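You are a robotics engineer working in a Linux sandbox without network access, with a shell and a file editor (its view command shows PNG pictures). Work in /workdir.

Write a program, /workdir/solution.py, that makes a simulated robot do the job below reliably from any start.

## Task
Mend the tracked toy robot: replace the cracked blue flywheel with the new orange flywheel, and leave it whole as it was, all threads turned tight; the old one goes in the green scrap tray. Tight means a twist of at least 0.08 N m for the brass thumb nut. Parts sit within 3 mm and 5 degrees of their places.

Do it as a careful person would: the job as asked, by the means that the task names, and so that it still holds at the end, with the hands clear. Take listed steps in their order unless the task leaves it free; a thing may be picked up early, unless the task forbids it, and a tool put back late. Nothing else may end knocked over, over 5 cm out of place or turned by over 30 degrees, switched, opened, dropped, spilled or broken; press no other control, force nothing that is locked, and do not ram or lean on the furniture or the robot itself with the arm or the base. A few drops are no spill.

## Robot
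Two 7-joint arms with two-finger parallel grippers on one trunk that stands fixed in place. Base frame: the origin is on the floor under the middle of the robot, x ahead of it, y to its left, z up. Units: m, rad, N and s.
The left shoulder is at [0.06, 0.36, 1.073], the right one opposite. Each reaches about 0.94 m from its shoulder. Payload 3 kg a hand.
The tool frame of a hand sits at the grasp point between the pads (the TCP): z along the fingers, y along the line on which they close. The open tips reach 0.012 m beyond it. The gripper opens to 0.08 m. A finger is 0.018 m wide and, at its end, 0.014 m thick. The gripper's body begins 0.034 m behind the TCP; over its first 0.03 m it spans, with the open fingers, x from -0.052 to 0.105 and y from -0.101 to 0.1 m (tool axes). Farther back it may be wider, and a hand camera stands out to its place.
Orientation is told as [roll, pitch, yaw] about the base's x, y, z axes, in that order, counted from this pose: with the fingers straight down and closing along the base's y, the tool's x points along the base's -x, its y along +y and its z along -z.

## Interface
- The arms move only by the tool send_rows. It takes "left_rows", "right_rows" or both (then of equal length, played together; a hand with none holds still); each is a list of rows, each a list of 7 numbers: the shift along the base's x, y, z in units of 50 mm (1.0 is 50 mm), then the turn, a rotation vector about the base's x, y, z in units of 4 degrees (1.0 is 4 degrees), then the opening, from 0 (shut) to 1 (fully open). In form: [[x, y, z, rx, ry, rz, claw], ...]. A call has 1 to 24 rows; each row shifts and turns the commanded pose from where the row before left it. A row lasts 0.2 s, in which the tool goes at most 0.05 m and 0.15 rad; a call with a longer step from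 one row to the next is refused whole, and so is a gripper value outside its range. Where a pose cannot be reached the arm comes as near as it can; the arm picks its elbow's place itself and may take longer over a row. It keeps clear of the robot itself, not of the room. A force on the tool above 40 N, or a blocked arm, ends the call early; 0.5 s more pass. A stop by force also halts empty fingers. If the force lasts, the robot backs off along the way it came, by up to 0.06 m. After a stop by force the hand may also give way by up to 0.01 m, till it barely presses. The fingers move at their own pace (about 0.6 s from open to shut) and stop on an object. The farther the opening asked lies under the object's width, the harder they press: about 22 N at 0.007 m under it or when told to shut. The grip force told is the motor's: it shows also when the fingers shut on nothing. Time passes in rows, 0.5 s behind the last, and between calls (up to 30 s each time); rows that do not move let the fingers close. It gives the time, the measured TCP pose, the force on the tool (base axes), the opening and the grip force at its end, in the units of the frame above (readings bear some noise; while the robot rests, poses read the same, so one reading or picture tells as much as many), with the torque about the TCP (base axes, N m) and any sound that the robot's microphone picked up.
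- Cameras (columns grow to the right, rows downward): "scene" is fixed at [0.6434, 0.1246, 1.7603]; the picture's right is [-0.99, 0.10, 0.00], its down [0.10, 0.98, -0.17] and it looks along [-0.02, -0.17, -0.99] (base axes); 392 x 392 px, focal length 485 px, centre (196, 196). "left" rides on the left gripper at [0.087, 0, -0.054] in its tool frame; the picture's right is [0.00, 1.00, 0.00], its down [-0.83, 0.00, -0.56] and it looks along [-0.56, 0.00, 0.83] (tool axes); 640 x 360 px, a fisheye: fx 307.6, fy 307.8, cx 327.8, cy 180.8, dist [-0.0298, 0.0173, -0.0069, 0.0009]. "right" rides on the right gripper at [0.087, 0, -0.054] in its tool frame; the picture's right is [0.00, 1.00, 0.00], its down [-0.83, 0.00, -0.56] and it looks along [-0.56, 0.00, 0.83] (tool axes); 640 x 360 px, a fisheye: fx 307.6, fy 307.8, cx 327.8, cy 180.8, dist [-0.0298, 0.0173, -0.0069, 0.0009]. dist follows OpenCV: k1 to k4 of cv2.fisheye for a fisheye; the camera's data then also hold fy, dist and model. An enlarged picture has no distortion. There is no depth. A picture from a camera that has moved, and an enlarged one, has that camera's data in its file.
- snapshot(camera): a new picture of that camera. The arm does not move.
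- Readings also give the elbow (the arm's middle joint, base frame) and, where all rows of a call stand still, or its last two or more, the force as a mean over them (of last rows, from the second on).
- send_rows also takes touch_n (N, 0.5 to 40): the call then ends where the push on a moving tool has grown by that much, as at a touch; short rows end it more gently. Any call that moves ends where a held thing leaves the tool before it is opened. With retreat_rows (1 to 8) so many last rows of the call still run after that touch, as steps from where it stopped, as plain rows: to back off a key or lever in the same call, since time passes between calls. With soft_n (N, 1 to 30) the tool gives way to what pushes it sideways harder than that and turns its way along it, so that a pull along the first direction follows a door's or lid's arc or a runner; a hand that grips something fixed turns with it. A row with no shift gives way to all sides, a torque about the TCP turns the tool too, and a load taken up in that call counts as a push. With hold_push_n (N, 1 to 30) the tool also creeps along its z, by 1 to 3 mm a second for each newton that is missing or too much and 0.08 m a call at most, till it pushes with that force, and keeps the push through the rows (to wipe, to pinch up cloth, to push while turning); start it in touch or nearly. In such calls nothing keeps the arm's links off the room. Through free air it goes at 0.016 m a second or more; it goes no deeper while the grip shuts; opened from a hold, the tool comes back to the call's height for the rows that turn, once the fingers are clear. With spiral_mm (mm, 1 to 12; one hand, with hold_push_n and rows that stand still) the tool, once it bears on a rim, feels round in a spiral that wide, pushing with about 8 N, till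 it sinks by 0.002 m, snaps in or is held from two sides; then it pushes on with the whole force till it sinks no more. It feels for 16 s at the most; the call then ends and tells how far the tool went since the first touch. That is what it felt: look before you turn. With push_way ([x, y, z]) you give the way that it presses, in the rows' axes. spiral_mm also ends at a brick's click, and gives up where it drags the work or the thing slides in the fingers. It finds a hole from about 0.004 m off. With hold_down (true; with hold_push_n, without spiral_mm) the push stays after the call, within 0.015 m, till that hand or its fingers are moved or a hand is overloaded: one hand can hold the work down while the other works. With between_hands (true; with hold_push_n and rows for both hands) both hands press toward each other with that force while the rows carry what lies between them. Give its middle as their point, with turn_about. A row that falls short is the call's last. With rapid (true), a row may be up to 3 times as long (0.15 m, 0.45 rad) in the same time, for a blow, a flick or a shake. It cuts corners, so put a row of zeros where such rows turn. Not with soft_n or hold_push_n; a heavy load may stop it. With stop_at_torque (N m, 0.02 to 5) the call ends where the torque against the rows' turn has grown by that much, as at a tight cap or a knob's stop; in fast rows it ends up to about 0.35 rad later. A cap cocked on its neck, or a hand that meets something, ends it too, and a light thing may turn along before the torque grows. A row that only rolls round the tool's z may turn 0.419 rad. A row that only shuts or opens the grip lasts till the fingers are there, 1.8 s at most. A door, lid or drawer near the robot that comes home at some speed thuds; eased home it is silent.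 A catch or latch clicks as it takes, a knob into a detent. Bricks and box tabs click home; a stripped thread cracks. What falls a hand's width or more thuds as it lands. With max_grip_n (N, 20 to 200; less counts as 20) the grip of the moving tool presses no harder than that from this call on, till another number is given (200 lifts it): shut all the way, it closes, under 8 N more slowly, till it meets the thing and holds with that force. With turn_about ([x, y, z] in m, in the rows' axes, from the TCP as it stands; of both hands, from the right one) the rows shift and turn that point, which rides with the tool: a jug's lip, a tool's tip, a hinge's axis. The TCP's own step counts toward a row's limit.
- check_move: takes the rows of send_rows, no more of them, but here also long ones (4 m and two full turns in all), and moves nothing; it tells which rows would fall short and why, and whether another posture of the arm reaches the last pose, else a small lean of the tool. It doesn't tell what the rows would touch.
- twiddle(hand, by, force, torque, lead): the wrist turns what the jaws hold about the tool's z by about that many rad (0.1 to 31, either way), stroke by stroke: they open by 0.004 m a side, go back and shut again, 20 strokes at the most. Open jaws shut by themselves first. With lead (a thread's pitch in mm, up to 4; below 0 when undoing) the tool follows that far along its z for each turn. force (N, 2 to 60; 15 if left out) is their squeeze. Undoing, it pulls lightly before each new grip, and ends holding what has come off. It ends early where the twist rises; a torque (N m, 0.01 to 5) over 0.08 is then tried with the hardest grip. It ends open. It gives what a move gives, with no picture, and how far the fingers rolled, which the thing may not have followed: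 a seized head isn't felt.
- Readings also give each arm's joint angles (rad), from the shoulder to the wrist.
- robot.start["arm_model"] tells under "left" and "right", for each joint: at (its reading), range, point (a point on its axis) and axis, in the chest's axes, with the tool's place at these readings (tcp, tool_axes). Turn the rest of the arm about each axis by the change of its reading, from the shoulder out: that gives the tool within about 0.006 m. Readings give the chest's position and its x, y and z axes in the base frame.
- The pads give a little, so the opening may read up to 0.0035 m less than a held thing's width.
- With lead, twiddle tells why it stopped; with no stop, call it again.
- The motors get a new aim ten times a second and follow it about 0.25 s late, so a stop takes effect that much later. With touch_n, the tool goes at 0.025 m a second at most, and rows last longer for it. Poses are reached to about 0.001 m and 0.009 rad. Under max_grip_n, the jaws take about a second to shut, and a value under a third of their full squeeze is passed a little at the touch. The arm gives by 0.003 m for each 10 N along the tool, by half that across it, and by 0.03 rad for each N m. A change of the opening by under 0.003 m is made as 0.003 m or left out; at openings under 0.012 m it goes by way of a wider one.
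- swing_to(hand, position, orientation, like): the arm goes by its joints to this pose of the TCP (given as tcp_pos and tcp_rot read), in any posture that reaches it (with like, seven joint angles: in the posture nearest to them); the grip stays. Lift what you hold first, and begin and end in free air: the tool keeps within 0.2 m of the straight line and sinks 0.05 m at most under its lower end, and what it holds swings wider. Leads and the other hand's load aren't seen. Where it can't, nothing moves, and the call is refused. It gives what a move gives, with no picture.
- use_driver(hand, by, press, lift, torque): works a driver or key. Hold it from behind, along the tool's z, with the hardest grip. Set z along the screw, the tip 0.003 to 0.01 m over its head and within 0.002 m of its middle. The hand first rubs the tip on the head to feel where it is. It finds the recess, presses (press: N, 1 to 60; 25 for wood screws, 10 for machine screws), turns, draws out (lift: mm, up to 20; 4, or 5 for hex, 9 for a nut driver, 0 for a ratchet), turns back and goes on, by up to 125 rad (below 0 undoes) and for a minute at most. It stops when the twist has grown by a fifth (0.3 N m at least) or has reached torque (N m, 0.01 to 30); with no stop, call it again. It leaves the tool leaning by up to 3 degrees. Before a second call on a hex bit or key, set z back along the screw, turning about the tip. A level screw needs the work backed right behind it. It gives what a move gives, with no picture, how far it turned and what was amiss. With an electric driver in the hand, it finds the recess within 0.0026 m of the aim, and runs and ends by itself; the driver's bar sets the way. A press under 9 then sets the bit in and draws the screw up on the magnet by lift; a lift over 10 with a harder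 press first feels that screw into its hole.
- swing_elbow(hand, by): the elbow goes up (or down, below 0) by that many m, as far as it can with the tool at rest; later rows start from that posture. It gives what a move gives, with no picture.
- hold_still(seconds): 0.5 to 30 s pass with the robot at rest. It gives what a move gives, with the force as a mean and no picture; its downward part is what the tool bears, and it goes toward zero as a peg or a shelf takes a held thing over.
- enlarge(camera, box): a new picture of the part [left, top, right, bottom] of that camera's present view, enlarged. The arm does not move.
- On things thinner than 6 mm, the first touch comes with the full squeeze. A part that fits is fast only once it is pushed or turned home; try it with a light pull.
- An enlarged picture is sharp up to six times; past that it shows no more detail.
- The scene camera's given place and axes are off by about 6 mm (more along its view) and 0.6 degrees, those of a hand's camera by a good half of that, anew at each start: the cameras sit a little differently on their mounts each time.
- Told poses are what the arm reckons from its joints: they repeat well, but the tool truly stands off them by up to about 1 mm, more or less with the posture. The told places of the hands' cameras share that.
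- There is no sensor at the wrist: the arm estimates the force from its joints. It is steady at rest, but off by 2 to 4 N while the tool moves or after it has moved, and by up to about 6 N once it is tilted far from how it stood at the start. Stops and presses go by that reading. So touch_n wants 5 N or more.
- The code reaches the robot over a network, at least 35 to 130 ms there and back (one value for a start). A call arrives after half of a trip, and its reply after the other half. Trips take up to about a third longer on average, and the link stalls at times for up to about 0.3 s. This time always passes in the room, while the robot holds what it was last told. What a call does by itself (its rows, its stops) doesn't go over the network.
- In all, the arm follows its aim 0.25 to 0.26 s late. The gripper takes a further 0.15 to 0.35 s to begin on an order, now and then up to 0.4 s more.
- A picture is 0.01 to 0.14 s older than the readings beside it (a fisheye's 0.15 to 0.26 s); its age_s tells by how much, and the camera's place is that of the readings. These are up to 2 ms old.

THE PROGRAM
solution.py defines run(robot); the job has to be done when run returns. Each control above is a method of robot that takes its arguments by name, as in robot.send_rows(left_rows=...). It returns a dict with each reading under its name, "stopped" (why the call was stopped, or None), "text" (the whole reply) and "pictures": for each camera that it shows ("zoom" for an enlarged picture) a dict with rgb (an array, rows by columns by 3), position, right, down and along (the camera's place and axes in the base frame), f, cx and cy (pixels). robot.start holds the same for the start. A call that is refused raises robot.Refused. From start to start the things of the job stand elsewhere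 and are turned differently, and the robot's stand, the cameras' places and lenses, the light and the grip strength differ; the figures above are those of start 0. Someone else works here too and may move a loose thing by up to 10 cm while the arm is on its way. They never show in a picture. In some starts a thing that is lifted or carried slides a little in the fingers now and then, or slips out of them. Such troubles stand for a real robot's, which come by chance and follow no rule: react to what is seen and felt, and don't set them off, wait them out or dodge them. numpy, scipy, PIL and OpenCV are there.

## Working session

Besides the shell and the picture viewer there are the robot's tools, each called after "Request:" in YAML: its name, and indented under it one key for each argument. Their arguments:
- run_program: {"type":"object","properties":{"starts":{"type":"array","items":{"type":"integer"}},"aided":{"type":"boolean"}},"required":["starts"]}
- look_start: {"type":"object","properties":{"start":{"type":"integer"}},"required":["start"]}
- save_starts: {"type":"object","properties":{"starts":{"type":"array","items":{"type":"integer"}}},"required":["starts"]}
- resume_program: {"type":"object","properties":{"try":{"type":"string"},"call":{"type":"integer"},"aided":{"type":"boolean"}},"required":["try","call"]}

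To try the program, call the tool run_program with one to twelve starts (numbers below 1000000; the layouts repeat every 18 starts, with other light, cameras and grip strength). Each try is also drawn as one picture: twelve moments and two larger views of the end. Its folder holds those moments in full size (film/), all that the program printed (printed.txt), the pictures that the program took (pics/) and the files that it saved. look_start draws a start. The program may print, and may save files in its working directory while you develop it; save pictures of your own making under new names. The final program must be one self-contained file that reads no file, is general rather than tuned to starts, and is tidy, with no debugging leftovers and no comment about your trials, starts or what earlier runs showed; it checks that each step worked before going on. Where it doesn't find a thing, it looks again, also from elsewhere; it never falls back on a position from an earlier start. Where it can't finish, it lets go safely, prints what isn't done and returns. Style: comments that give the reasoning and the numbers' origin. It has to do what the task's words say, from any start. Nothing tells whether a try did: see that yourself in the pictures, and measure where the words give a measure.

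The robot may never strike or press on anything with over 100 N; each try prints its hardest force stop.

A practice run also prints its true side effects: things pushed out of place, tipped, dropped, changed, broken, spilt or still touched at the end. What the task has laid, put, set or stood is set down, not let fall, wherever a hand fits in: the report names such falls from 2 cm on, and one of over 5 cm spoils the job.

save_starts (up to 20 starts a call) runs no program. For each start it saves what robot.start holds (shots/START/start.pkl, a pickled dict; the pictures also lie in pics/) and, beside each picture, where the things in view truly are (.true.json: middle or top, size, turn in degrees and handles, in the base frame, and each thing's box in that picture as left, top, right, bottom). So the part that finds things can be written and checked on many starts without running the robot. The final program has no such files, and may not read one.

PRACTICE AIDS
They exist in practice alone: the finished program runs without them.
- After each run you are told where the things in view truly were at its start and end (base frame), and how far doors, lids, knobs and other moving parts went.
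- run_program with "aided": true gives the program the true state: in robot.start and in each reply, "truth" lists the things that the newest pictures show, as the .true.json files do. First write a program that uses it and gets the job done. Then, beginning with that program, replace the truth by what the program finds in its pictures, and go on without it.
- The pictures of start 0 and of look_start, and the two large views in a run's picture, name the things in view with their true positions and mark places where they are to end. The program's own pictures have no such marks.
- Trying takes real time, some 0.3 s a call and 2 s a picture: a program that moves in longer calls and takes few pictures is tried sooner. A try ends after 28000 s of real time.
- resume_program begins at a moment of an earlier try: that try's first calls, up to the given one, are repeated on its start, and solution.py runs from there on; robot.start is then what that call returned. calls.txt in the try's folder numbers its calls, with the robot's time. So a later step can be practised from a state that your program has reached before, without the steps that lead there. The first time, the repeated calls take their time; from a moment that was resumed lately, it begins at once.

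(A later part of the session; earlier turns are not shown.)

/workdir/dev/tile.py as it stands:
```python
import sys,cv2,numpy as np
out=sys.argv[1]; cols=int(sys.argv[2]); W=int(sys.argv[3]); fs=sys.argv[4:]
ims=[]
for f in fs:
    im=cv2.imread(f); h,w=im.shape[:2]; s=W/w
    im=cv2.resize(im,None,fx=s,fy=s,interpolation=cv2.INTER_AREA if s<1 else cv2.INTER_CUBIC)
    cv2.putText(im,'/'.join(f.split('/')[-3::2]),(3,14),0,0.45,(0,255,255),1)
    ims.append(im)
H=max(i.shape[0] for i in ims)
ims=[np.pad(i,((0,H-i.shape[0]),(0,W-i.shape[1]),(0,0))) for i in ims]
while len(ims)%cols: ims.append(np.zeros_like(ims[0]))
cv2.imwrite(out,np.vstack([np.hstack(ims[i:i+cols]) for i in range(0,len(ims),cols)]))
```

Request:
run_program:
  starts: [18000,18019,18038,18057,18076,18095,18114,18133,18152]

```text
start 18000: the program ran to its end; ended at 486 s after 307 calls; force stops 0; side effects: none; picture: runs/072_start18000/film.png
truly, at the start (base frame, m): tracked toy robot middle [0.819, -0.136, 0.833], turned -117.0 degrees; orange flywheel middle [0.726, 0.2, 0.805], turned 54.0 degrees; brass thumb nut middle [0.821, -0.132, 0.863], turned -117.0 degrees; cracked blue flywheel middle [0.821, -0.132, 0.851], turned -117.0 degrees; green scrap tray top [0.693, -0.004, 0.804], turned 94.0 degrees; green scrap tray middle [0.693, -0.004, 0.813], turned 94.0 degrees; blue armour brick middle [0.991, 0.325, 0.842], turned 10.0 degrees; trophy cup middle [0.985, 0.0, 0.853], turned -100.0 degrees; white flipper toy robot rear wheels middle [0.994, 0.325, 0.811], turned to -0.0 degrees (shut 0.0, open 360.0)
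truly, at the end (base frame, m): tracked toy robot middle [0.816, -0.136, 0.833], turned -128.0 degrees; orange flywheel middle [0.819, -0.133, 0.851], turned 53.0 degrees; brass thumb nut middle [0.819, -0.133, 0.863], turned 30.0 degrees; cracked blue flywheel middle [0.694, -0.004, 0.809], turned -100.0 degrees; green scrap tray top [0.693, -0.004, 0.804], turned 94.0 degrees
truly, parts that move: white flipper toy robot rear wheels turns from 0 (shut) to 360 (open) degrees: -0 at the start, -0 to -0 on the way, -0 at the end; red score dial turns from 0 (shut) to 200 (open) degrees: 0 at the start, 0 to 0 on the way, 0 at the end; blue score dial turns from 0 (shut) to 200 (open) degrees: 0 at the start, 0 to 0 on the way, 0 at the end; grey scoop of the white robot turns from 0 (shut) to 70 (open) degrees: -0 at the start, -0 to -0 on the way, -0 at the end; white flipper toy robot front wheels turns from 0 (shut) to 360 (open) degrees: -0 at the start, -0 to -0 on the way, -0 at the end
The toy robot is mended.

start 18019: the program ran to its end; ended at 390 s after 243 calls; force stops 0; side effects: none; picture: runs/072_start18019/film.png
truly, at the start (base frame, m): tracked toy robot middle [0.612, 0.015, 0.833], turned -93.0 degrees; orange flywheel middle [0.708, 0.218, 0.805], turned -86.0 degrees; brass thumb nut middle [0.612, 0.019, 0.863], turned -93.0 degrees; cracked blue flywheel middle [0.612, 0.019, 0.851], turned -93.0 degrees; green scrap tray top [0.69, -0.13, 0.804], turned -87.0 degrees; green scrap tray middle [0.69, -0.13, 0.813], turned -87.0 degrees; blue armour brick middle [0.891, 0.375, 0.842], turned 10.0 degrees; white flipper toy robot rear wheels middle [0.894, 0.375, 0.811], turned to -0.0 degrees (shut 0.0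, open 360.0); blue score dial middle [0.903, -0.169, 0.817], turned to 0.0 degrees (shut 0.0, open 200.0); white flipper toy robot middle [0.931, 0.382, 0.819], turned 10.0 degrees; red score dial middle [0.903, -0.077, 0.817], turned to 0.0 degrees (shut 0.0, open 200.0); white flipper toy robot front wheels middle [0.938, 0.383, 0.811], turned to -0.0 degrees (shut 0.0, open 360.0); grey scoop of the white robot middle [0.948, 0.385, 0.824], turned to -0.0 degrees (shut 0.0, open 70.0); trophy cup middle [0.885, 0.05, 0.853], turned -100.0 degrees
truly, at the end (base frame, m): tracked toy robot middle [0.611, 0.015, 0.833], turned -106.0 degrees; orange flywheel middle [0.613, 0.019, 0.851], turned -105.0 degrees; brass thumb nut middle [0.613, 0.019, 0.863], turned 85.0 degrees; cracked blue flywheel middle [0.689, -0.131, 0.809], turned -80.0 degrees; green scrap tray top [0.69, -0.13, 0.804], turned -87.0 degrees
truly, parts that move: white flipper toy robot rear wheels turns from 0 (shut) to 360 (open) degrees: -0 at the start, -0 to -0 on the way, -0 at the end; blue score dial turns from 0 (shut) to 200 (open) degrees: 0 at the start, 0 to 0 on the way, 0 at the end; red score dial turns from 0 (shut) to 200 (open) degrees: 0 at the start, 0 to 0 on the way, 0 at the end; white flipper toy robot front wheels turns from 0 (shut) to 360 (open) degrees: -0 at the start, -0 to -0 on the way, -0 at the end; grey scoop of the white robot turns from 0 (shut) to 70 (open) degrees: -0 at the start, -0 to -0 on the way, -0 at the end
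The toy robot is mended.

start 18038: the program ran to its end; ended at 408 s after 281 calls; force stops 0; side effects: none; picture: runs/072_start18038/film.png
truly, at the start (base frame, m): tracked toy robot middle [0.537, 0.091, 0.833], turned -145.0 degrees; orange flywheel middle [0.513, 0.21, 0.805], turned 144.0 degrees; brass thumb nut middle [0.54, 0.093, 0.863], turned -145.0 degrees; cracked blue flywheel middle [0.54, 0.093, 0.851], turned -145.0 degrees; green scrap tray top [0.59, -0.08, 0.804], turned -87.0 degrees; green scrap tray middle [0.59, -0.08, 0.813], turned -87.0 degrees; blue armour brick middle [0.791, 0.425, 0.842], turned 10.0 degrees; white flipper toy robot rear wheels middle [0.794, 0.425, 0.811], turned to -0.0 degrees (shut 0.0, open 360.0); white flipper toy robot middle [0.831, 0.432, 0.819], turned 10.0 degrees; trophy cup middle [0.785, 0.1, 0.853], turned -100.0 degrees; blue score dial middle [0.803, -0.119, 0.817], turned to 0.0 degrees (shut 0.0, open 200.0); grey scoop of the white robot middle [0.848, 0.435, 0.824], turned to -0.0 degrees (shut 0.0, open 70.0); white flipper toy robot front wheels middle [0.838, 0.433, 0.811], turned to -0.0 degrees (shut 0.0, open 360.0); red score dial middle [0.803, -0.027, 0.817], turned to 0.0 degrees (shut 0.0, open 200.0)
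truly, at the end (base frame, m): tracked toy robot middle [0.537, 0.095, 0.833], turned -158.0 degrees; orange flywheel middle [0.542, 0.097, 0.851], turned -157.0 degrees; brass thumb nut middle [0.541, 0.097, 0.863], turned 7.0 degrees; cracked blue flywheel middle [0.591, -0.079, 0.809], turned -145.0 degrees; green scrap tray top [0.59, -0.08, 0.804], turned -87.0 degrees
truly, parts that move: white flipper toy robot rear wheels turns from 0 (shut) to 360 (open) degrees: -0 at the start, -0 to -0 on the way, -0 at the end; blue score dial turns from 0 (shut) to 200 (open) degrees: 0 at the start, 0 to 0 on the way, 0 at the end; grey scoop of the white robot turns from 0 (shut) to 70 (open) degrees: -0 at the start, -0 to -0 on the way, -0 at the end; white flipper toy robot front wheels turns from 0 (shut) to 360 (open) degrees: -0 at the start, -0 to -0 on the way, -0 at the end; red score dial turns from 0 (shut) to 200 (open) degrees: 0 at the start, 0 to 0 on the way, 0 at the end
Trying to put on the new wheel: the orange flywheel is not where it was.
The toy robot is mended.

start 18057: the program ran to its end; ended at 743 s after 468 calls; force stops 0; side effects: none; picture: runs/072_start18057/film.png
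truly, at the start (base frame, m): tracked toy robot middle [0.718, -0.019, 0.833], turned -178.0 degrees; orange flywheel middle [0.62, 0.113, 0.805], turned 143.0 degrees; brass thumb nut middle [0.722, -0.018, 0.863], turned -178.0 degrees; cracked blue flywheel middle [0.722, -0.019, 0.851], turned -178.0 degrees; green scrap tray top [0.639, -0.153, 0.804], turned 60.0 degrees; blue armour brick middle [0.841, 0.275, 0.842], turned 10.0 degrees; white flipper toy robot rear wheels middle [0.844, 0.275, 0.811], turned to -0.0 degrees (shut 0.0, open 360.0); white flipper toy robot middle [0.881, 0.282, 0.819], turned 10.0 degrees; grey scoop of the white robot middle [0.898, 0.285, 0.824], turned to -0.0 degrees (shut 0.0, open 70.0); green scrap tray middle [0.639, -0.153, 0.813], turned 60.0 degrees; white flipper toy robot front wheels middle [0.888, 0.283, 0.811], turned to -0.0 degrees (shut 0.0, open 360.0); trophy cup middle [0.835, -0.05, 0.853], turned -100.0 degrees
truly, at the end (base frame, m): tracked toy robot middle [0.712, -0.016, 0.833], turned 168.0 degrees; orange flywheel middle [0.716, -0.016, 0.851], turned 168.0 degrees; brass thumb nut middle [0.717, -0.016, 0.863], turned -83.0 degrees; cracked blue flywheel middle [0.637, -0.151, 0.809], turned -175.0 degrees; green scrap tray top [0.639, -0.153, 0.804], turned 60.0 degrees
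truly, parts that move: white flipper toy robot rear wheels turns from 0 (shut) to 360 (open) degrees: -0 at the start, -0 to -0 on the way, -0 at the end; grey scoop of the white robot turns from 0 (shut) to 70 (open) degrees: -0 at the start, -0 to -0 on the way, -0 at the end; white flipper toy robot front wheels turns from 0 (shut) to 360 (open) degrees: -0 at the start, -0 to -0 on the way, -0 at the end; red score dial turns from 0 (shut) to 200 (open) degrees: 0 at the start, 0 to 0 on the way, 0 at the end; blue score dial turns from 0 (shut) to 200 (open) degrees: 0 at the start, 0 to 0 on the way, 0 at the end; bell plunger slides from 0 (shut) to 6 (open) mm: -0 at the start, -0 to -0 on the way, -0 at the end
Trying to take off the nut: the thumb nut could not be lifted.
The thumb nut has slipped out of the fingers.
Trying to put on the new wheel: the right hand was stopped on its way.
The orange flywheel has slipped out of the fingers.
Trying to put the nut back on: the right hand was stopped on its way.
The thumb nut has slipped out of the fingers.
The toy robot is mended.

start 18076: the program ran to its end; ended at 438 s after 287 calls; force stops 0; side effects: none; picture: runs/072_start18076/film.png
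truly, at the start (base frame, m): tracked toy robot middle [0.717, 0.019, 0.833], turned -132.0 degrees; orange flywheel middle [0.799, 0.185, 0.805], turned -160.0 degrees; brass thumb nut middle [0.72, 0.022, 0.863], turned -132.0 degrees; cracked blue flywheel middle [0.72, 0.022, 0.851], turned -132.0 degrees; green scrap tray top [0.74, -0.13, 0.804], turned -87.0 degrees; green scrap tray middle [0.74, -0.13, 0.813], turned -87.0 degrees; blue score dial middle [0.953, -0.169, 0.817], turned to 0.0 degrees (shut 0.0, open 200.0)
truly, at the end (base frame, m): tracked toy robot middle [0.719, 0.019, 0.833], turned -132.0 degrees; orange flywheel middle [0.721, 0.023, 0.851], turned -132.0 degrees; brass thumb nut middle [0.722, 0.023, 0.863], turned 26.0 degrees; cracked blue flywheel middle [0.74, -0.129, 0.809], turned -129.0 degrees; green scrap tray top [0.74, -0.13, 0.804], turned -87.0 degrees
truly, parts that move: blue score dial turns from 0 (shut) to 200 (open) degrees: 0 at the start, 0 to 0 on the way, 0 at the end; red score dial turns from 0 (shut) to 200 (open) degrees: 0 at the start, 0 to 0 on the way, 0 at the end; white flipper toy robot rear wheels turns from 0 (shut) to 360 (open) degrees: -0 at the start, -0 to -0 on the way, -0 at the end; white flipper toy robot front wheels turns from 0 (shut) to 360 (open) degrees: -0 at the start, -0 to -0 on the way, -0 at the end; grey scoop of the white robot turns from 0 (shut) to 70 (open) degrees: -0 at the start, -0 to -0 on the way, -0 at the end
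The toy robot is mended.

start 18095: the program ran to its end; ended at 416 s after 279 calls; force stops 0; side effects: none; picture: runs/072_start18095/film.png
truly, at the start (base frame, m): tracked toy robot middle [0.646, 0.035, 0.833], turned -145.0 degrees; orange flywheel middle [0.766, 0.016, 0.805], turned -61.0 degrees; brass thumb nut middle [0.65, 0.038, 0.863], turned -145.0 degrees; cracked blue flywheel middle [0.65, 0.038, 0.851], turned -145.0 degrees; green scrap tray top [0.69, -0.13, 0.804], turned -87.0 degrees; green scrap tray middle [0.69, -0.13, 0.813], turned -87.0 degrees; blue armour brick middle [0.89, 0.375, 0.842], turned 10.0 degrees; white flipper toy robot rear wheels middle [0.894, 0.375, 0.811], turned to -0.0 degrees (shut 0.0, open 360.0); white flipper toy robot middle [0.931, 0.382, 0.819], turned 10.0 degrees; trophy cup middle [0.885, 0.05, 0.853], turned -100.0 degrees; grey scoop of the white robot middle [0.947, 0.385, 0.824], turned to -0.0 degrees (shut 0.0, open 70.0); white flipper toy robot front wheels middle [0.938, 0.383, 0.811], turned to -0.0 degrees (shut 0.0, open 360.0)
truly, at the end (base frame, m): tracked toy robot middle [0.648, 0.05, 0.833], turned -150.0 degrees; orange flywheel middle [0.652, 0.053, 0.851], turned -150.0 degrees; brass thumb nut middle [0.652, 0.053, 0.863], turned -2.0 degrees; cracked blue flywheel middle [0.689, -0.13, 0.809], turned -143.0 degrees; green scrap tray top [0.69, -0.13, 0.804], turned -87.0 degrees
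truly, parts that move: white flipper toy robot rear wheels turns from 0 (shut) to 360 (open) degrees: -0 at the start, -0 to -0 on the way, -0 at the end; grey scoop of the white robot turns from 0 (shut) to 70 (open) degrees: -0 at the start, -0 to -0 on the way, -0 at the end; white flipper toy robot front wheels turns from 0 (shut) to 360 (open) degrees: -0 at the start, -0 to -0 on the way, -0 at the end; red score dial turns from 0 (shut) to 200 (open) degrees: 0 at the start, 0 to 0 on the way, 0 at the end; blue score dial turns from 0 (shut) to 200 (open) degrees: 0 at the start, 0 to 0 on the way, 0 at the end
The toy robot is mended.

start 18114: the program ran to its end; ended at 434 s after 284 calls; force stops 0; side effects: none; picture: runs/072_start18114/film.png
truly, at the start (base frame, m): tracked toy robot middle [0.595, 0.141, 0.833], turned -159.0 degrees; orange flywheel middle [0.599, 0.27, 0.805], turned -131.0 degrees; brass thumb nut middle [0.6, 0.143, 0.863], turned -159.0 degrees; cracked blue flywheel middle [0.6, 0.143, 0.851], turned -159.0 degrees; green scrap tray top [0.59, -0.08, 0.804], turned -87.0 degrees; green scrap tray middle [0.59, -0.08, 0.813], turned -87.0 degrees; blue score dial middle [0.803, -0.119, 0.817], turned to 0.0 degrees (shut 0.0, open 200.0); blue armour brick middle [0.791, 0.425, 0.842], turned 10.0 degrees; red score dial middle [0.803, -0.027, 0.817], turned to 0.0 degrees (shut 0.0, open 200.0); white flipper toy robot rear wheels middle [0.794, 0.425, 0.811], turned to -0.0 degrees (shut 0.0, open 360.0); white flipper toy robot middle [0.831, 0.432, 0.819], turned 10.0 degrees; trophy cup middle [0.785, 0.1, 0.853], turned -100.0 degrees; grey scoop of the white robot middle [0.848, 0.435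, 0.824], turned to -0.0 degrees (shut 0.0, open 70.0); white flipper toy robot front wheels middle [0.838, 0.433, 0.811], turned to -0.0 degrees (shut 0.0, open 360.0)
truly, at the end (base frame, m): tracked toy robot middle [0.586, 0.144, 0.833], turned -170.0 degrees; orange flywheel middle [0.591, 0.144, 0.851], turned -172.0 degrees; brass thumb nut middle [0.591, 0.144, 0.863], turned -69.0 degrees; cracked blue flywheel middle [0.591, -0.078, 0.809], turned -159.0 degrees; green scrap tray top [0.59, -0.08, 0.804], turned -87.0 degrees
truly, parts that move: blue score dial turns from 0 (shut) to 200 (open) degrees: 0 at the start, 0 to 0 on the way, 0 at the end; red score dial turns from 0 (shut) to 200 (open) degrees: 0 at the start, 0 to 0 on the way, 0 at the end; white flipper toy robot rear wheels turns from 0 (shut) to 360 (open) degrees: -0 at the start, -0 to -0 on the way, -0 at the end; grey scoop of the white robot turns from 0 (shut) to 70 (open) degrees: -0 at the start, -0 to -0 on the way, -0 at the end; white flipper toy robot front wheels turns from 0 (shut) to 360 (open) degrees: -0 at the start, -0 to -0 on the way, -0 at the end
Trying to put on the new wheel: the left hand was stopped on its way.
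The orange flywheel has slipped out of the fingers.
The toy robot is mended.

start 18133: the program ran to its end; ended at 594 s after 399 calls; force stops 0; side effects: none; picture: runs/072_start18133/film.png
truly, at the start (base frame, m): tracked toy robot middle [0.755, 0.016, 0.833], turned -126.0 degrees; orange flywheel middle [0.624, 0.008, 0.805], turned -139.0 degrees; brass thumb nut middle [0.757, 0.02, 0.863], turned -126.0 degrees; cracked blue flywheel middle [0.757, 0.02, 0.851], turned -126.0 degrees; green scrap tray top [0.69, -0.13, 0.804], turned -87.0 degrees; green scrap tray middle [0.69, -0.13, 0.813], turned -87.0 degrees; blue score dial middle [0.903, -0.169, 0.817], turned to 0.0 degrees (shut 0.0, open 200.0); red score dial middle [0.903, -0.077, 0.817], turned to 0.0 degrees (shut 0.0, open 200.0)
truly, at the end (base frame, m): tracked toy robot middle [0.759, 0.012, 0.833], turned -126.0 degrees; orange flywheel middle [0.761, 0.015, 0.851], turned -126.0 degrees; brass thumb nut middle [0.762, 0.016, 0.863], turned 123.0 degrees; cracked blue flywheel middle [0.691, -0.131, 0.809], turned -169.0 degrees; green scrap tray top [0.69, -0.13, 0.804], turned -87.0 degrees
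truly, parts that move: blue score dial turns from 0 (shut) to 200 (open) degrees: 0 at the start, 0 to 0 on the way, 0 at the end; red score dial turns from 0 (shut) to 200 (open) degrees: 0 at the start, 0 to 0 on the way, 0 at the end; white flipper toy robot rear wheels turns from 0 (shut) to 360 (open) degrees: -0 at the start, -0 to -0 on the way, -0 at the end; grey scoop of the white robot turns from 0 (shut) to 70 (open) degrees: -0 at the start, -0 to -0 on the way, -0 at the end; white flipper toy robot front wheels turns from 0 (shut) to 360 (open) degrees: -0 at the start, -0 to -0 on the way, -0 at the end
Trying to put on the new wheel: the orange flywheel is not where it was.
The toy robot is mended.

start 18152: the program ran to its end; ended at 468 s after 312 calls; force stops 0; side effects: none; picture: runs/072_start18152/film.png
truly, at the start (base frame, m): tracked toy robot middle [0.707, 0.046, 0.833], turned -132.0 degrees; orange flywheel middle [0.769, 0.168, 0.805], turned 160.0 degrees; brass thumb nut middle [0.71, 0.049, 0.863], turned -132.0 degrees; cracked blue flywheel middle [0.71, 0.049, 0.851], turned -132.0 degrees; green scrap tray top [0.74, -0.13, 0.804], turned -87.0 degrees; green scrap tray middle [0.74, -0.13, 0.813], turned -87.0 degrees; blue score dial middle [0.953, -0.169, 0.817], turned to 0.0 degrees (shut 0.0, open 200.0); red score dial middle [0.953, -0.077, 0.817], turned to 0.0 degrees (shut 0.0, open 200.0); trophy cup middle [0.935, 0.05, 0.853], turned -100.0 degrees
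truly, at the end (base frame, m): tracked toy robot middle [0.707, 0.042, 0.833], turned -132.0 degrees; orange flywheel middle [0.71, 0.046, 0.851], turned -132.0 degrees; brass thumb nut middle [0.71, 0.045, 0.863], turned 36.0 degrees; cracked blue flywheel middle [0.74, -0.13, 0.809], turned -129.0 degrees; green scrap tray top [0.74, -0.13, 0.804], turned -87.0 degrees
truly, parts that move: blue score dial turns from 0 (shut) to 200 (open) degrees: 0 at the start, 0 to 0 on the way, 0 at the end; red score dial turns from 0 (shut) to 200 (open) degrees: 0 at the start, 0 to 0 on the way, 0 at the end; white flipper toy robot rear wheels turns from 0 (shut) to 360 (open) degrees: -0 at the start, -0 to -0 on the way, -0 at the end; grey scoop of the white robot turns from 0 (shut) to 70 (open) degrees: -0 at the start, -0 to -0 on the way, -0 at the end; white flipper toy robot front wheels turns from 0 (shut) to 360 (open) degrees: -0 at the start, -0 to -0 on the way, -0 at the end
The toy robot is mended.
```

Request:
run_program:
  starts: [18171,18190,18209,18228,18247,18266,18285,18304,18323]

```text
start 18171: the program ran to its end; ended at 513 s after 336 calls; force stops 0; side effects: none; picture: runs/073_start18171/film.png
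truly, at the start (base frame, m): tracked toy robot middle [0.743, 0.108, 0.833], turned -125.0 degrees; orange flywheel middle [0.692, 0.271, 0.805], turned -138.0 degrees; brass thumb nut middle [0.746, 0.112, 0.863], turned -125.0 degrees; cracked blue flywheel middle [0.746, 0.112, 0.851], turned -125.0 degrees; green scrap tray top [0.69, -0.08, 0.804], turned -87.0 degrees; green scrap tray middle [0.69, -0.08, 0.813], turned -87.0 degrees; blue score dial middle [0.903, -0.119, 0.817], turned to 0.0 degrees (shut 0.0, open 200.0)
truly, at the end (base frame, m): tracked toy robot middle [0.741, 0.112, 0.833], turned -126.0 degrees; orange flywheel middle [0.744, 0.116, 0.851], turned -125.0 degrees; brass thumb nut middle [0.744, 0.115, 0.863], turned 170.0 degrees; cracked blue flywheel middle [0.693, -0.08, 0.809], turned -121.0 degrees; green scrap tray top [0.69, -0.08, 0.804], turned -87.0 degrees
truly, parts that move: blue score dial turns from 0 (shut) to 200 (open) degrees: 0 at the start, 0 to 0 on the way, 0 at the end; red score dial turns from 0 (shut) to 200 (open) degrees: 0 at the start, 0 to 0 on the way, 0 at the end; white flipper toy robot rear wheels turns from 0 (shut) to 360 (open) degrees: -0 at the start, -0 to -0 on the way, -0 at the end; grey scoop of the white robot turns from 0 (shut) to 70 (open) degrees: -0 at the start, -0 to -0 on the way, -0 at the end; white flipper toy robot front wheels turns from 0 (shut) to 360 (open) degrees: -0 at the start, -0 to -0 on the way, -0 at the end
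The toy robot is mended.

start 18190: the program ran to its end; ended at 442 s after 297 calls; force stops 0; side effects: none; picture: runs/073_start18190/film.png
truly, at the start (base frame, m): tracked toy robot middle [0.704, -0.034, 0.833], turned -147.0 degrees; orange flywheel middle [0.602, 0.091, 0.805], turned -87.0 degrees; brass thumb nut middle [0.708, -0.031, 0.863], turned -147.0 degrees; cracked blue flywheel middle [0.708, -0.031, 0.851], turned -147.0 degrees; green scrap tray top [0.69, -0.23, 0.804], turned -87.0 degrees; blue armour brick middle [0.89, 0.275, 0.842], turned 10.0 degrees; green scrap tray middle [0.69, -0.23, 0.813], turned -87.0 degrees; white flipper toy robot rear wheels middle [0.894, 0.275, 0.811], turned to -0.0 degrees (shut 0.0, open 360.0); white flipper toy robot middle [0.931, 0.282, 0.819], turned 10.0 degrees; grey scoop of the white robot middle [0.947, 0.285, 0.824], turned to -0.0 degrees (shut 0.0, open 70.0); white flipper toy robot front wheels middle [0.938, 0.283, 0.811], turned to -0.0 degrees (shut 0.0, open 360.0); trophy cup middle [0.885, -0.05, 0.853], turned -100.0 degrees; blue score dial middle [0.903, -0.268, 0.817], turned to 0.0 degrees (shut 0.0, open 200.0)
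truly, at the end (base frame, m): tracked toy robot middle [0.708, -0.033, 0.833], turned -147.0 degrees; orange flywheel middle [0.711, -0.031, 0.851], turned -146.0 degrees; brass thumb nut middle [0.711, -0.03, 0.863], turned 7.0 degrees; cracked blue flywheel middle [0.694, -0.229, 0.809], turned -147.0 degrees; green scrap tray top [0.69, -0.23, 0.804], turned -87.0 degrees
truly, parts that move: white flipper toy robot rear wheels turns from 0 (shut) to 360 (open) degrees: -0 at the start, -0 to -0 on the way, -0 at the end; grey scoop of the white robot turns from 0 (shut) to 70 (open) degrees: -0 at the start, -0 to -0 on the way, -0 at the end; white flipper toy robot front wheels turns from 0 (shut) to 360 (open) degrees: -0 at the start, -0 to -0 on the way, -0 at the end; blue score dial turns from 0 (shut) to 200 (open) degrees: 0 at the start, 0 to 0 on the way, 0 at the end; red score dial turns from 0 (shut) to 200 (open) degrees: 0 at the start, 0 to 0 on the way, 0 at the end
Trying to put on the new wheel: the orange flywheel is not where it was.
Trying to put the nut back on: the right hand was stopped on its way.
The thumb nut has slipped out of the fingers.
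Trying to put the nut back on: the thumb nut is not seen between the fingers.
The toy robot is mended.

start 18209: the program ran to its end; ended at 514 s after 354 calls; force stops 0; side effects: none; picture: runs/073_start18209/film.png
truly, at the start (base frame, m): tracked toy robot middle [0.602, 0.088, 0.833], turned -126.0 degrees; orange flywheel middle [0.719, 0.006, 0.805], turned -176.0 degrees; brass thumb nut middle [0.605, 0.092, 0.863], turned -126.0 degrees; cracked blue flywheel middle [0.605, 0.092, 0.851], turned -126.0 degrees; green scrap tray top [0.64, -0.13, 0.804], turned -87.0 degrees; green scrap tray middle [0.64, -0.13, 0.813], turned -87.0 degrees; blue armour brick middle [0.841, 0.375, 0.842], turned 10.0 degrees; blue score dial middle [0.853, -0.169, 0.817], turned to 0.0 degrees (shut 0.0, open 200.0); white flipper toy robot rear wheels middle [0.844, 0.375, 0.811], turned to -0.0 degrees (shut 0.0, open 360.0); red score dial middle [0.853, -0.077, 0.817], turned to 0.0 degrees (shut 0.0, open 200.0)
truly, at the end (base frame, m): tracked toy robot middle [0.602, 0.099, 0.833], turned -126.0 degrees; orange flywheel middle [0.605, 0.102, 0.851], turned -126.0 degrees; brass thumb nut middle [0.604, 0.102, 0.863], turned 39.0 degrees; cracked blue flywheel middle [0.638, -0.131, 0.809], turned -123.0 degrees; green scrap tray top [0.64, -0.13, 0.804], turned -87.0 degrees
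truly, parts that move: blue score dial turns from 0 (shut) to 200 (open) degrees: 0 at the start, 0 to 0 on the way, 0 at the end; white flipper toy robot rear wheels turns from 0 (shut) to 360 (open) degrees: -0 at the start, -0 to -0 on the way, -0 at the end; red score dial turns from 0 (shut) to 200 (open) degrees: 0 at the start, 0 to 0 on the way, 0 at the end; grey scoop of the white robot turns from 0 (shut) to 70 (open) degrees: -0 at the start, -0 to -0 on the way, -0 at the end; white flipper toy robot front wheels turns from 0 (shut) to 360 (open) degrees: -0 at the start, -0 to -0 on the way, -0 at the end
Trying to put on the new wheel: the left hand was stopped on its way.
The orange flywheel has slipped out of the fingers.
Trying to put on the new wheel: the orange flywheel lies otherwise than was planned for.
Trying to put on the new wheel: the orange flywheel is not where it was.
Trying to put on the new wheel: there was no way to take the orange flywheel where it lay.
The toy robot is mended.

start 18228: the program ran to its end; ended at 321 s after 224 calls; force stops 0; side effects: none; picture: runs/073_start18228/film.png
truly, at the start (base frame, m): tracked toy robot middle [0.68, -0.011, 0.833], turned -155.0 degrees; orange flywheel middle [0.732, 0.138, 0.805], turned -6.0 degrees; brass thumb nut middle [0.685, -0.009, 0.863], turned -155.0 degrees; cracked blue flywheel middle [0.685, -0.01, 0.851], turned -155.0 degrees; green scrap tray top [0.64, -0.18, 0.804], turned -87.0 degrees; green scrap tray middle [0.64, -0.18, 0.813], turned -87.0 degrees; blue armour brick middle [0.841, 0.325, 0.842], turned 10.0 degrees; white flipper toy robot rear wheels middle [0.844, 0.325, 0.811], turned to -0.0 degrees (shut 0.0, open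 360.0)
truly, at the end (base frame, m): tracked toy robot middle [0.68, -0.013, 0.833], turned -148.0 degrees; orange flywheel middle [0.684, -0.011, 0.851], turned 31.0 degrees; brass thumb nut middle [0.653, 0.056, 0.807], turned -63.0 degrees; cracked blue flywheel middle [0.64, -0.181, 0.809], turned -148.0 degrees; green scrap tray top [0.64, -0.18, 0.804], turned -87.0 degrees
truly, parts that move: white flipper toy robot rear wheels turns from 0 (shut) to 360 (open) degrees: -0 at the start, -0 to -0 on the way, -0 at the end; red score dial turns from 0 (shut) to 200 (open) degrees: 0 at the start, 0 to 0 on the way, 0 at the end; blue score dial turns from 0 (shut) to 200 (open) degrees: 0 at the start, 0 to 0 on the way, 0 at the end; grey scoop of the white robot turns from 0 (shut) to 70 (open) degrees: -0 at the start, -0 to -0 on the way, -0 at the end; white flipper toy robot front wheels turns from 0 (shut) to 360 (open) degrees: -0 at the start, -0 to -0 on the way, -0 at the end; dial turns from 0 (shut) to 355 (open) degrees: 0 at the start, 0 to 0 on the way, 0 at the end; bell plunger slides from 0 (shut) to 6 (open) mm: -0 at the start, -0 to -0 on the way, -0 at the end
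Trying to put the nut back on: the thumb nut is not seen between the fingers.
Trying to put the nut back on: the thumb nut is not seen between the fingers.
Trying to put the nut back on: the thumb nut is not seen between the fingers.
Trying to put the nut back on: the thumb nut is not seen between the fingers.
Trying to put the nut back on: the thumb nut is not seen between the fingers.
Trying to put the nut back on: the thumb nut is not seen between the fingers.
Trying to put the nut back on: the thumb nut is not seen between the fingers.
Trying to put the nut back on: the thumb nut is not seen between the fingers.
Trying to put the nut back on: the thumb nut is not seen between the fingers.
Trying to put the nut back on: the thumb nut is not seen between the fingers.
Trying to put the nut back on: the thumb nut is not seen between the fingers.
Trying to put the nut back on: the thumb nut is not seen between the fingers.
Could not put the nut back on. Not done: the nut tightened on it, the finished toy checked.

start 18247: the program ran to its end; ended at 460 s after 295 calls; force stops 0; side effects: none; picture: runs/073_start18247/film.png
truly, at the start (base frame, m): tracked toy robot middle [0.653, -0.03, 0.833], turned -180.0 degrees; orange flywheel middle [0.772, 0.182, 0.805], turned -95.0 degrees; brass thumb nut middle [0.658, -0.03, 0.863], turned -180.0 degrees; cracked blue flywheel middle [0.657, -0.03, 0.851], turned -180.0 degrees; green scrap tray top [0.69, -0.23, 0.804], turned -87.0 degrees; green scrap tray middle [0.69, -0.23, 0.813], turned -87.0 degrees; blue score dial middle [0.903, -0.269, 0.817], turned to 0.0 degrees (shut 0.0, open 200.0); blue armour brick middle [0.891, 0.275, 0.842], turned 10.0 degrees; red score dial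 middle [0.903, -0.177, 0.817], turned to 0.0 degrees (shut 0.0, open 200.0)
truly, at the end (base frame, m): tracked toy robot middle [0.649, -0.024, 0.833], turned 169.0 degrees; orange flywheel middle [0.653, -0.025, 0.851], turned 168.0 degrees; brass thumb nut middle [0.653, -0.025, 0.863], turned 42.0 degrees; cracked blue flywheel middle [0.694, -0.23, 0.809], turned -163.0 degrees; green scrap tray top [0.69, -0.23, 0.804], turned -87.0 degrees
truly, parts that move: blue score dial turns from 0 (shut) to 200 (open) degrees: 0 at the start, 0 to 0 on the way, 0 at the end; red score dial turns from 0 (shut) to 200 (open) degrees: 0 at the start, 0 to 0 on the way, 0 at the end; white flipper toy robot rear wheels turns from 0 (shut) to 360 (open) degrees: -0 at the start, -0 to -0 on the way, -0 at the end; grey scoop of the white robot turns from 0 (shut) to 70 (open) degrees: -0 at the start, -0 to -0 on the way, -0 at the end; white flipper toy robot front wheels turns from 0 (shut) to 360 (open) degrees: -0 at the start, -0 to -0 on the way, -0 at the end; dial turns from 0 (shut) to 355 (open) degrees: 0 at the start, 0 to 0 on the way, 0 at the end; bell plunger slides from 0 (shut) to 6 (open) mm: -0 at the start, -0 to -0 on the way, -0 at the end
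Trying to lay the old wheel in the tray: the tray stands otherwise than was planned for.
Trying to put on the new wheel: the orange flywheel is not where it was.
The toy robot is mended.

start 18266: the program ran to its end; ended at 434 s after 292 calls; force stops 0; side effects: none; picture: runs/073_start18266/film.png
truly, at the start (base frame, m): tracked toy robot middle [0.751, 0.059, 0.833], turned -173.0 degrees; orange flywheel middle [0.771, 0.199, 0.805], turned 112.0 degrees; brass thumb nut middle [0.756, 0.059, 0.863], turned -173.0 degrees; cracked blue flywheel middle [0.756, 0.059, 0.851], turned -173.0 degrees; green scrap tray top [0.74, -0.08, 0.804], turned -87.0 degrees; green scrap tray middle [0.74, -0.08, 0.813], turned -87.0 degrees
truly, at the end (base frame, m): tracked toy robot middle [0.751, 0.06, 0.833], turned 174.0 degrees; orange flywheel middle [0.755, 0.06, 0.851], turned 174.0 degrees; brass thumb nut middle [0.755, 0.06, 0.863], turned -25.0 degrees; cracked blue flywheel middle [0.743, -0.076, 0.809], turned 169.0 degrees; green scrap tray top [0.74, -0.08, 0.804], turned -87.0 degrees
truly, parts that move: red score dial turns from 0 (shut) to 200 (open) degrees: 0 at the start, 0 to 0 on the way, 0 at the end; blue score dial turns from 0 (shut) to 200 (open) degrees: 0 at the start, 0 to 0 on the way, 0 at the end; white flipper toy robot rear wheels turns from 0 (shut) to 360 (open) degrees: -0 at the start, -0 to -0 on the way, -0 at the end; grey scoop of the white robot turns from 0 (shut) to 70 (open) degrees: -0 at the start, -0 to -0 on the way, -0 at the end; white flipper toy robot front wheels turns from 0 (shut) to 360 (open) degrees: -0 at the start, -0 to -0 on the way, -0 at the end; dial turns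 from 0 (shut) to 355 (open) degrees: 0 at the start, 0 to 0 on the way, 0 at the end
Trying to lay the old wheel in the tray: the left hand was stopped on its way.
The blue flywheel has slipped out of the fingers.
The toy robot is mended.

start 18285: the program ran to its end; ended at 483 s after 303 calls; force stops 0; side effects: none; picture: runs/073_start18285/film.png
truly, at the start (base frame, m): tracked toy robot middle [0.745, 0.02, 0.833], turned -80.0 degrees; orange flywheel middle [0.722, 0.163, 0.805], turned 115.0 degrees; brass thumb nut middle [0.744, 0.024, 0.863], turned -80.0 degrees; cracked blue flywheel middle [0.744, 0.024, 0.851], turned -80.0 degrees; green scrap tray top [0.79, -0.13, 0.804], turned -87.0 degrees; green scrap tray middle [0.79, -0.13, 0.813], turned -87.0 degrees; blue score dial middle [1.003, -0.169, 0.817], turned to 0.0 degrees (shut 0.0, open 200.0)
truly, at the end (base frame, m): tracked toy robot middle [0.75, 0.027, 0.833], turned -79.0 degrees; orange flywheel middle [0.749, 0.031, 0.851], turned 100.0 degrees; brass thumb nut middle [0.749, 0.031, 0.863], turned 60.0 degrees; cracked blue flywheel middle [0.789, -0.128, 0.809], turned -103.0 degrees; green scrap tray top [0.79, -0.13, 0.804], turned -87.0 degrees
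truly, parts that move: blue score dial turns from 0 (shut) to 200 (open) degrees: 0 at the start, 0 to 0 on the way, 0 at the end; red score dial turns from 0 (shut) to 200 (open) degrees: 0 at the start, 0 to 0 on the way, 0 at the end; white flipper toy robot rear wheels turns from 0 (shut) to 360 (open) degrees: -0 at the start, -0 to -0 on the way, -0 at the end; white flipper toy robot front wheels turns from 0 (shut) to 360 (open) degrees: -0 at the start, -0 to -0 on the way, -0 at the end; grey scoop of the white robot turns from 0 (shut) to 70 (open) degrees: -0 at the start, -0 to -0 on the way, -0 at the end
The toy robot is mended.

start 18304: the program ran to its end; ended at 386 s after 259 calls; force stops 0; side effects: none; picture: runs/073_start18304/film.png
truly, at the start (base frame, m): tracked toy robot middle [0.554, 0.069, 0.833], turned -120.0 degrees; orange flywheel middle [0.687, 0.139, 0.805], turned -83.0 degrees; brass thumb nut middle [0.557, 0.073, 0.863], turned -120.0 degrees; cracked blue flywheel middle [0.557, 0.073, 0.851], turned -120.0 degrees; green scrap tray top [0.59, -0.08, 0.804], turned -87.0 degrees; green scrap tray middle [0.59, -0.08, 0.813], turned -87.0 degrees; blue armour brick middle [0.791, 0.425, 0.842], turned 10.0 degrees; blue score dial middle [0.803, -0.119, 0.817], turned to 0.0 degrees (shut 0.0, open 200.0); red score dial middle [0.803, -0.027, 0.817], turned to 0.0 degrees (shut 0.0, open 200.0); white flipper toy robot rear wheels middle [0.794, 0.425, 0.811], turned to -0.0 degrees (shut 0.0, open 360.0)
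truly, at the end (base frame, m): tracked toy robot middle [0.561, 0.067, 0.833], turned -119.0 degrees; orange flywheel middle [0.564, 0.071, 0.851], turned -121.0 degrees; brass thumb nut middle [0.564, 0.071, 0.863], turned -5.0 degrees; cracked blue flywheel middle [0.589, -0.08, 0.809], turned -121.0 degrees; green scrap tray top [0.59, -0.08, 0.804], turned -87.0 degrees
truly, parts that move: blue score dial turns from 0 (shut) to 200 (open) degrees: 0 at the start, 0 to 0 on the way, 0 at the end; red score dial turns from 0 (shut) to 200 (open) degrees: 0 at the start, 0 to 0 on the way, 0 at the end; white flipper toy robot rear wheels turns from 0 (shut) to 360 (open) degrees: -0 at the start, -0 to -0 on the way, -0 at the end; white flipper toy robot front wheels turns from 0 (shut) to 360 (open) degrees: -0 at the start, -0 to -0 on the way, -0 at the end; grey scoop of the white robot turns from 0 (shut) to 70 (open) degrees: -0 at the start, -0 to -0 on the way, -0 at the end
The toy robot is mended.

start 18323: the program ran to its end; ended at 493 s after 328 calls; force stops 0; side effects: none; picture: runs/073_start18323/film.png
truly, at the start (base frame, m): tracked toy robot middle [0.724, 0.013, 0.833], turned -88.0 degrees; orange flywheel middle [0.873, 0.07, 0.805], turned -4.0 degrees; brass thumb nut middle [0.724, 0.017, 0.863], turned -88.0 degrees; cracked blue flywheel middle [0.724, 0.017, 0.851], turned -88.0 degrees; green scrap tray top [0.79, -0.13, 0.804], turned -87.0 degrees; green scrap tray middle [0.79, -0.13, 0.813], turned -87.0 degrees
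truly, at the end (base frame, m): tracked toy robot middle [0.718, 0.017, 0.833], turned -88.0 degrees; orange flywheel middle [0.718, 0.021, 0.851], turned -89.0 degrees; brass thumb nut middle [0.718, 0.021, 0.863], turned 92.0 degrees; cracked blue flywheel middle [0.789, -0.131, 0.809], turned -99.0 degrees; green scrap tray top [0.79, -0.13, 0.804], turned -87.0 degrees
truly, parts that move: red score dial turns from 0 (shut) to 200 (open) degrees: 0 at the start, 0 to 0 on the way, 0 at the end; blue score dial turns from 0 (shut) to 200 (open) degrees: 0 at the start, 0 to 0 on the way, 0 at the end; white flipper toy robot rear wheels turns from 0 (shut) to 360 (open) degrees: -0 at the start, -0 to -0 on the way, -0 at the end; white flipper toy robot front wheels turns from 0 (shut) to 360 (open) degrees: -0 at the start, -0 to -0 on the way, -0 at the end; grey scoop of the white robot turns from 0 (shut) to 70 (open) degrees: -0 at the start, -0 to -0 on the way, -0 at the end
The toy robot is mended.
```

View /workdir/runs/072_start18057/film.png

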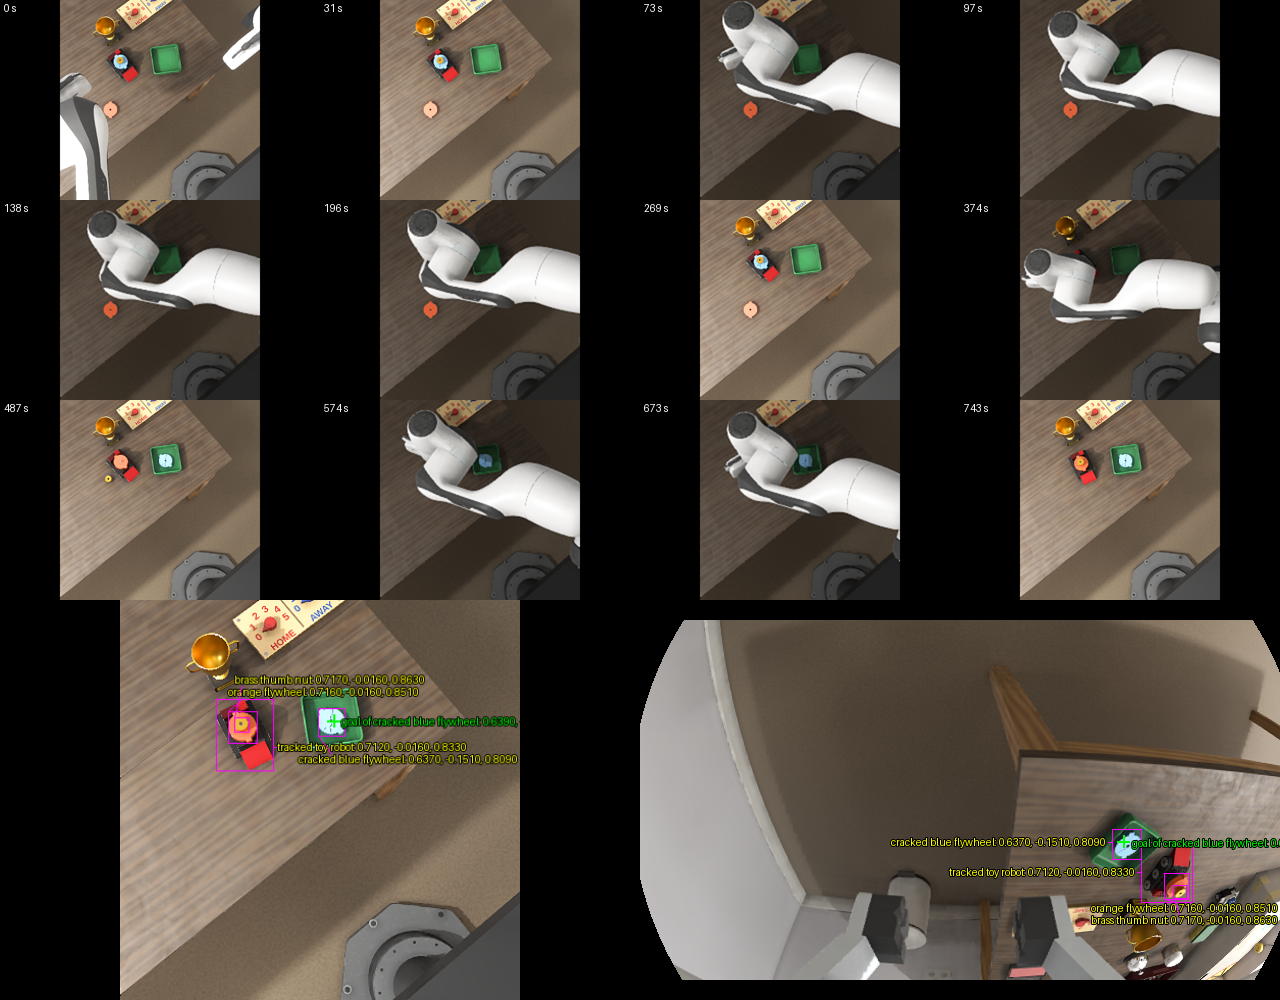

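```bash
cd /workdir; ls runs/073_start18228/pics | grep png | tail -40 | tr '\n' ' '; tail -75 runs/073_start18228/calls.txt | tr '\n' ';'
```

```text
161_zoom.png 163_zoom.png 165_zoom.png 168_zoom.png 170_zoom.png 172_zoom.png 175_zoom.png 179_zoom.png 181_zoom.png 182_zoom.png 183_left.png 186_zoom.png 192_zoom.png 194_zoom.png 197_zoom.png 200_zoom.png 202_zoom.png 203_zoom.png 207_zoom.png 208_zoom.png 211_zoom.png 212_zoom.png 215_zoom.png 216_zoom.png 219_zoom.png 220_zoom.png 223_zoom.png 224_zoom.png 228_zoom.png 229_zoom.png 232_zoom.png 233_zoom.png 236_zoom.png 237_zoom.png 240_zoom.png 241_zoom.png 244_zoom.png 245_zoom.png 248_zoom.png 249_zoom.png 150 250.3 s send_rows;151 250.3 s enlarge;152 254.8 s send_rows;153 254.8 s enlarge;154 255.0 s enlarge;155 255.2 s snapshot;156 257.0 s send_rows;157 258.4 s send_rows;158 258.5 s enlarge;159 260.0 s send_rows;160 262.0 s send_rows;161 263.1 s send_rows;162 264.5 s send_rows;163 264.6 s enlarge;164 267.6 s send_rows;165 267.6 s enlarge;166 269.3 s send_rows;167 271.0 s send_rows;168 271.1 s enlarge;169 272.5 s send_rows;170 273.7 s send_rows;171 273.7 s enlarge;172 277.4 s send_rows;173 277.4 s enlarge;174 277.6 s enlarge;175 278.7 s send_rows;176 280.1 s send_rows;177 280.1 s enlarge;178 280.3 s enlarge;179 281.4 s send_rows;180 282.7 s send_rows;181 282.8 s enlarge;182 283.0 s enlarge;183 284.1 s send_rows;184 285.4 s send_rows;185 285.5 s enlarge;186 285.6 s enlarge;187 286.7 s send_rows;188 288.1 s send_rows;189 288.1 s enlarge;190 288.3 s enlarge;191 289.4 s send_rows;192 290.8 s send_rows;193 290.8 s enlarge;194 291.0 s enlarge;195 292.1 s send_rows;196 293.5 s send_rows;197 293.5 s enlarge;198 293.6 s enlarge;199 294.7 s send_rows;200 296.1 s send_rows;201 296.1 s enlarge;202 296.3 s enlarge;203 297.4 s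 send_rows;204 298.8 s send_rows;205 298.8 s enlarge;206 299.0 s enlarge;207 300.1 s send_rows;208 301.4 s send_rows;209 301.5 s enlarge;210 301.6 s enlarge;211 302.7 s send_rows;212 304.1 s send_rows;213 304.2 s enlarge;214 304.3 s enlarge;215 305.4 s send_rows;216 306.8 s send_rows;217 306.9 s enlarge;218 307.0 s enlarge;219 308.1 s send_rows;220 310.0 s send_rows;221 315.0 s send_rows;222 316.2 s send_rows;223 317.5 s send_rows;224 321.3 s send_rows;
```

```bash
cd /workdir; P=runs/073_start18228/pics; python3 dev/tile.py /tmp/t.png 3 430 $P/194_zoom.png $P/197_zoom.png $P/200_zoom.png $P/202_zoom.png $P/203_zoom.png $P/249_zoom.png; cat $P/203_zoom.json; cat dev/off.py
```

```text
{"position": [0.6359, 0.0623, 0.9568], "right": [0.8379, 0.5459, -0.0011], "down": [0.4521, -0.6928, 0.5618], "along": [0.3059, -0.4713, -0.8272], "f": 1169.4, "cx": 344.4, "cy": -158.0, "age_s": 0.219}import sys,pickle,glob,time
exec(''.join(open(f).read() for f in sorted(glob.glob('/workdir/src/[a-z]_*.py'))))
np.set_printoptions(precision=3,suppress=True,linewidth=200)
def pics(run):
    run=glob.glob(f'/workdir/runs/{run}')[0]; f=open(run+'/pics.pkl','rb'); out=[]
    while True:
        try: e=pickle.load(f)
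        except EOFError: return out
        e['run']=run; e['where']={k:Pose(*v) for k,v in e['where'].items()}; out.append(e)
def view(e,fix=None):
    v=View({**e['cam'],'rgb':cv2.imread(f"{e['run']}/p{e['n']:03d}.png")[...,::-1].copy()},e['fix'] if fix is None else fix)
    if e['camera']!='scene':
        c=e['camera']; p=Pose(e['read'][c+'_tcp_pos'],tool_axes(e['read'][c+'_tcp_rot']))
        for s in(1,-1): v.block(p.points(finger(s,e['read'][c+'_finger_gap'])))
    return v
def mapimg(t): return cv2.applyColorMap((np.sqrt(t/0.2)*255).clip(0,255).astype(np.uint8),cv2.COLORMAP_TURBO)[::-1]
```

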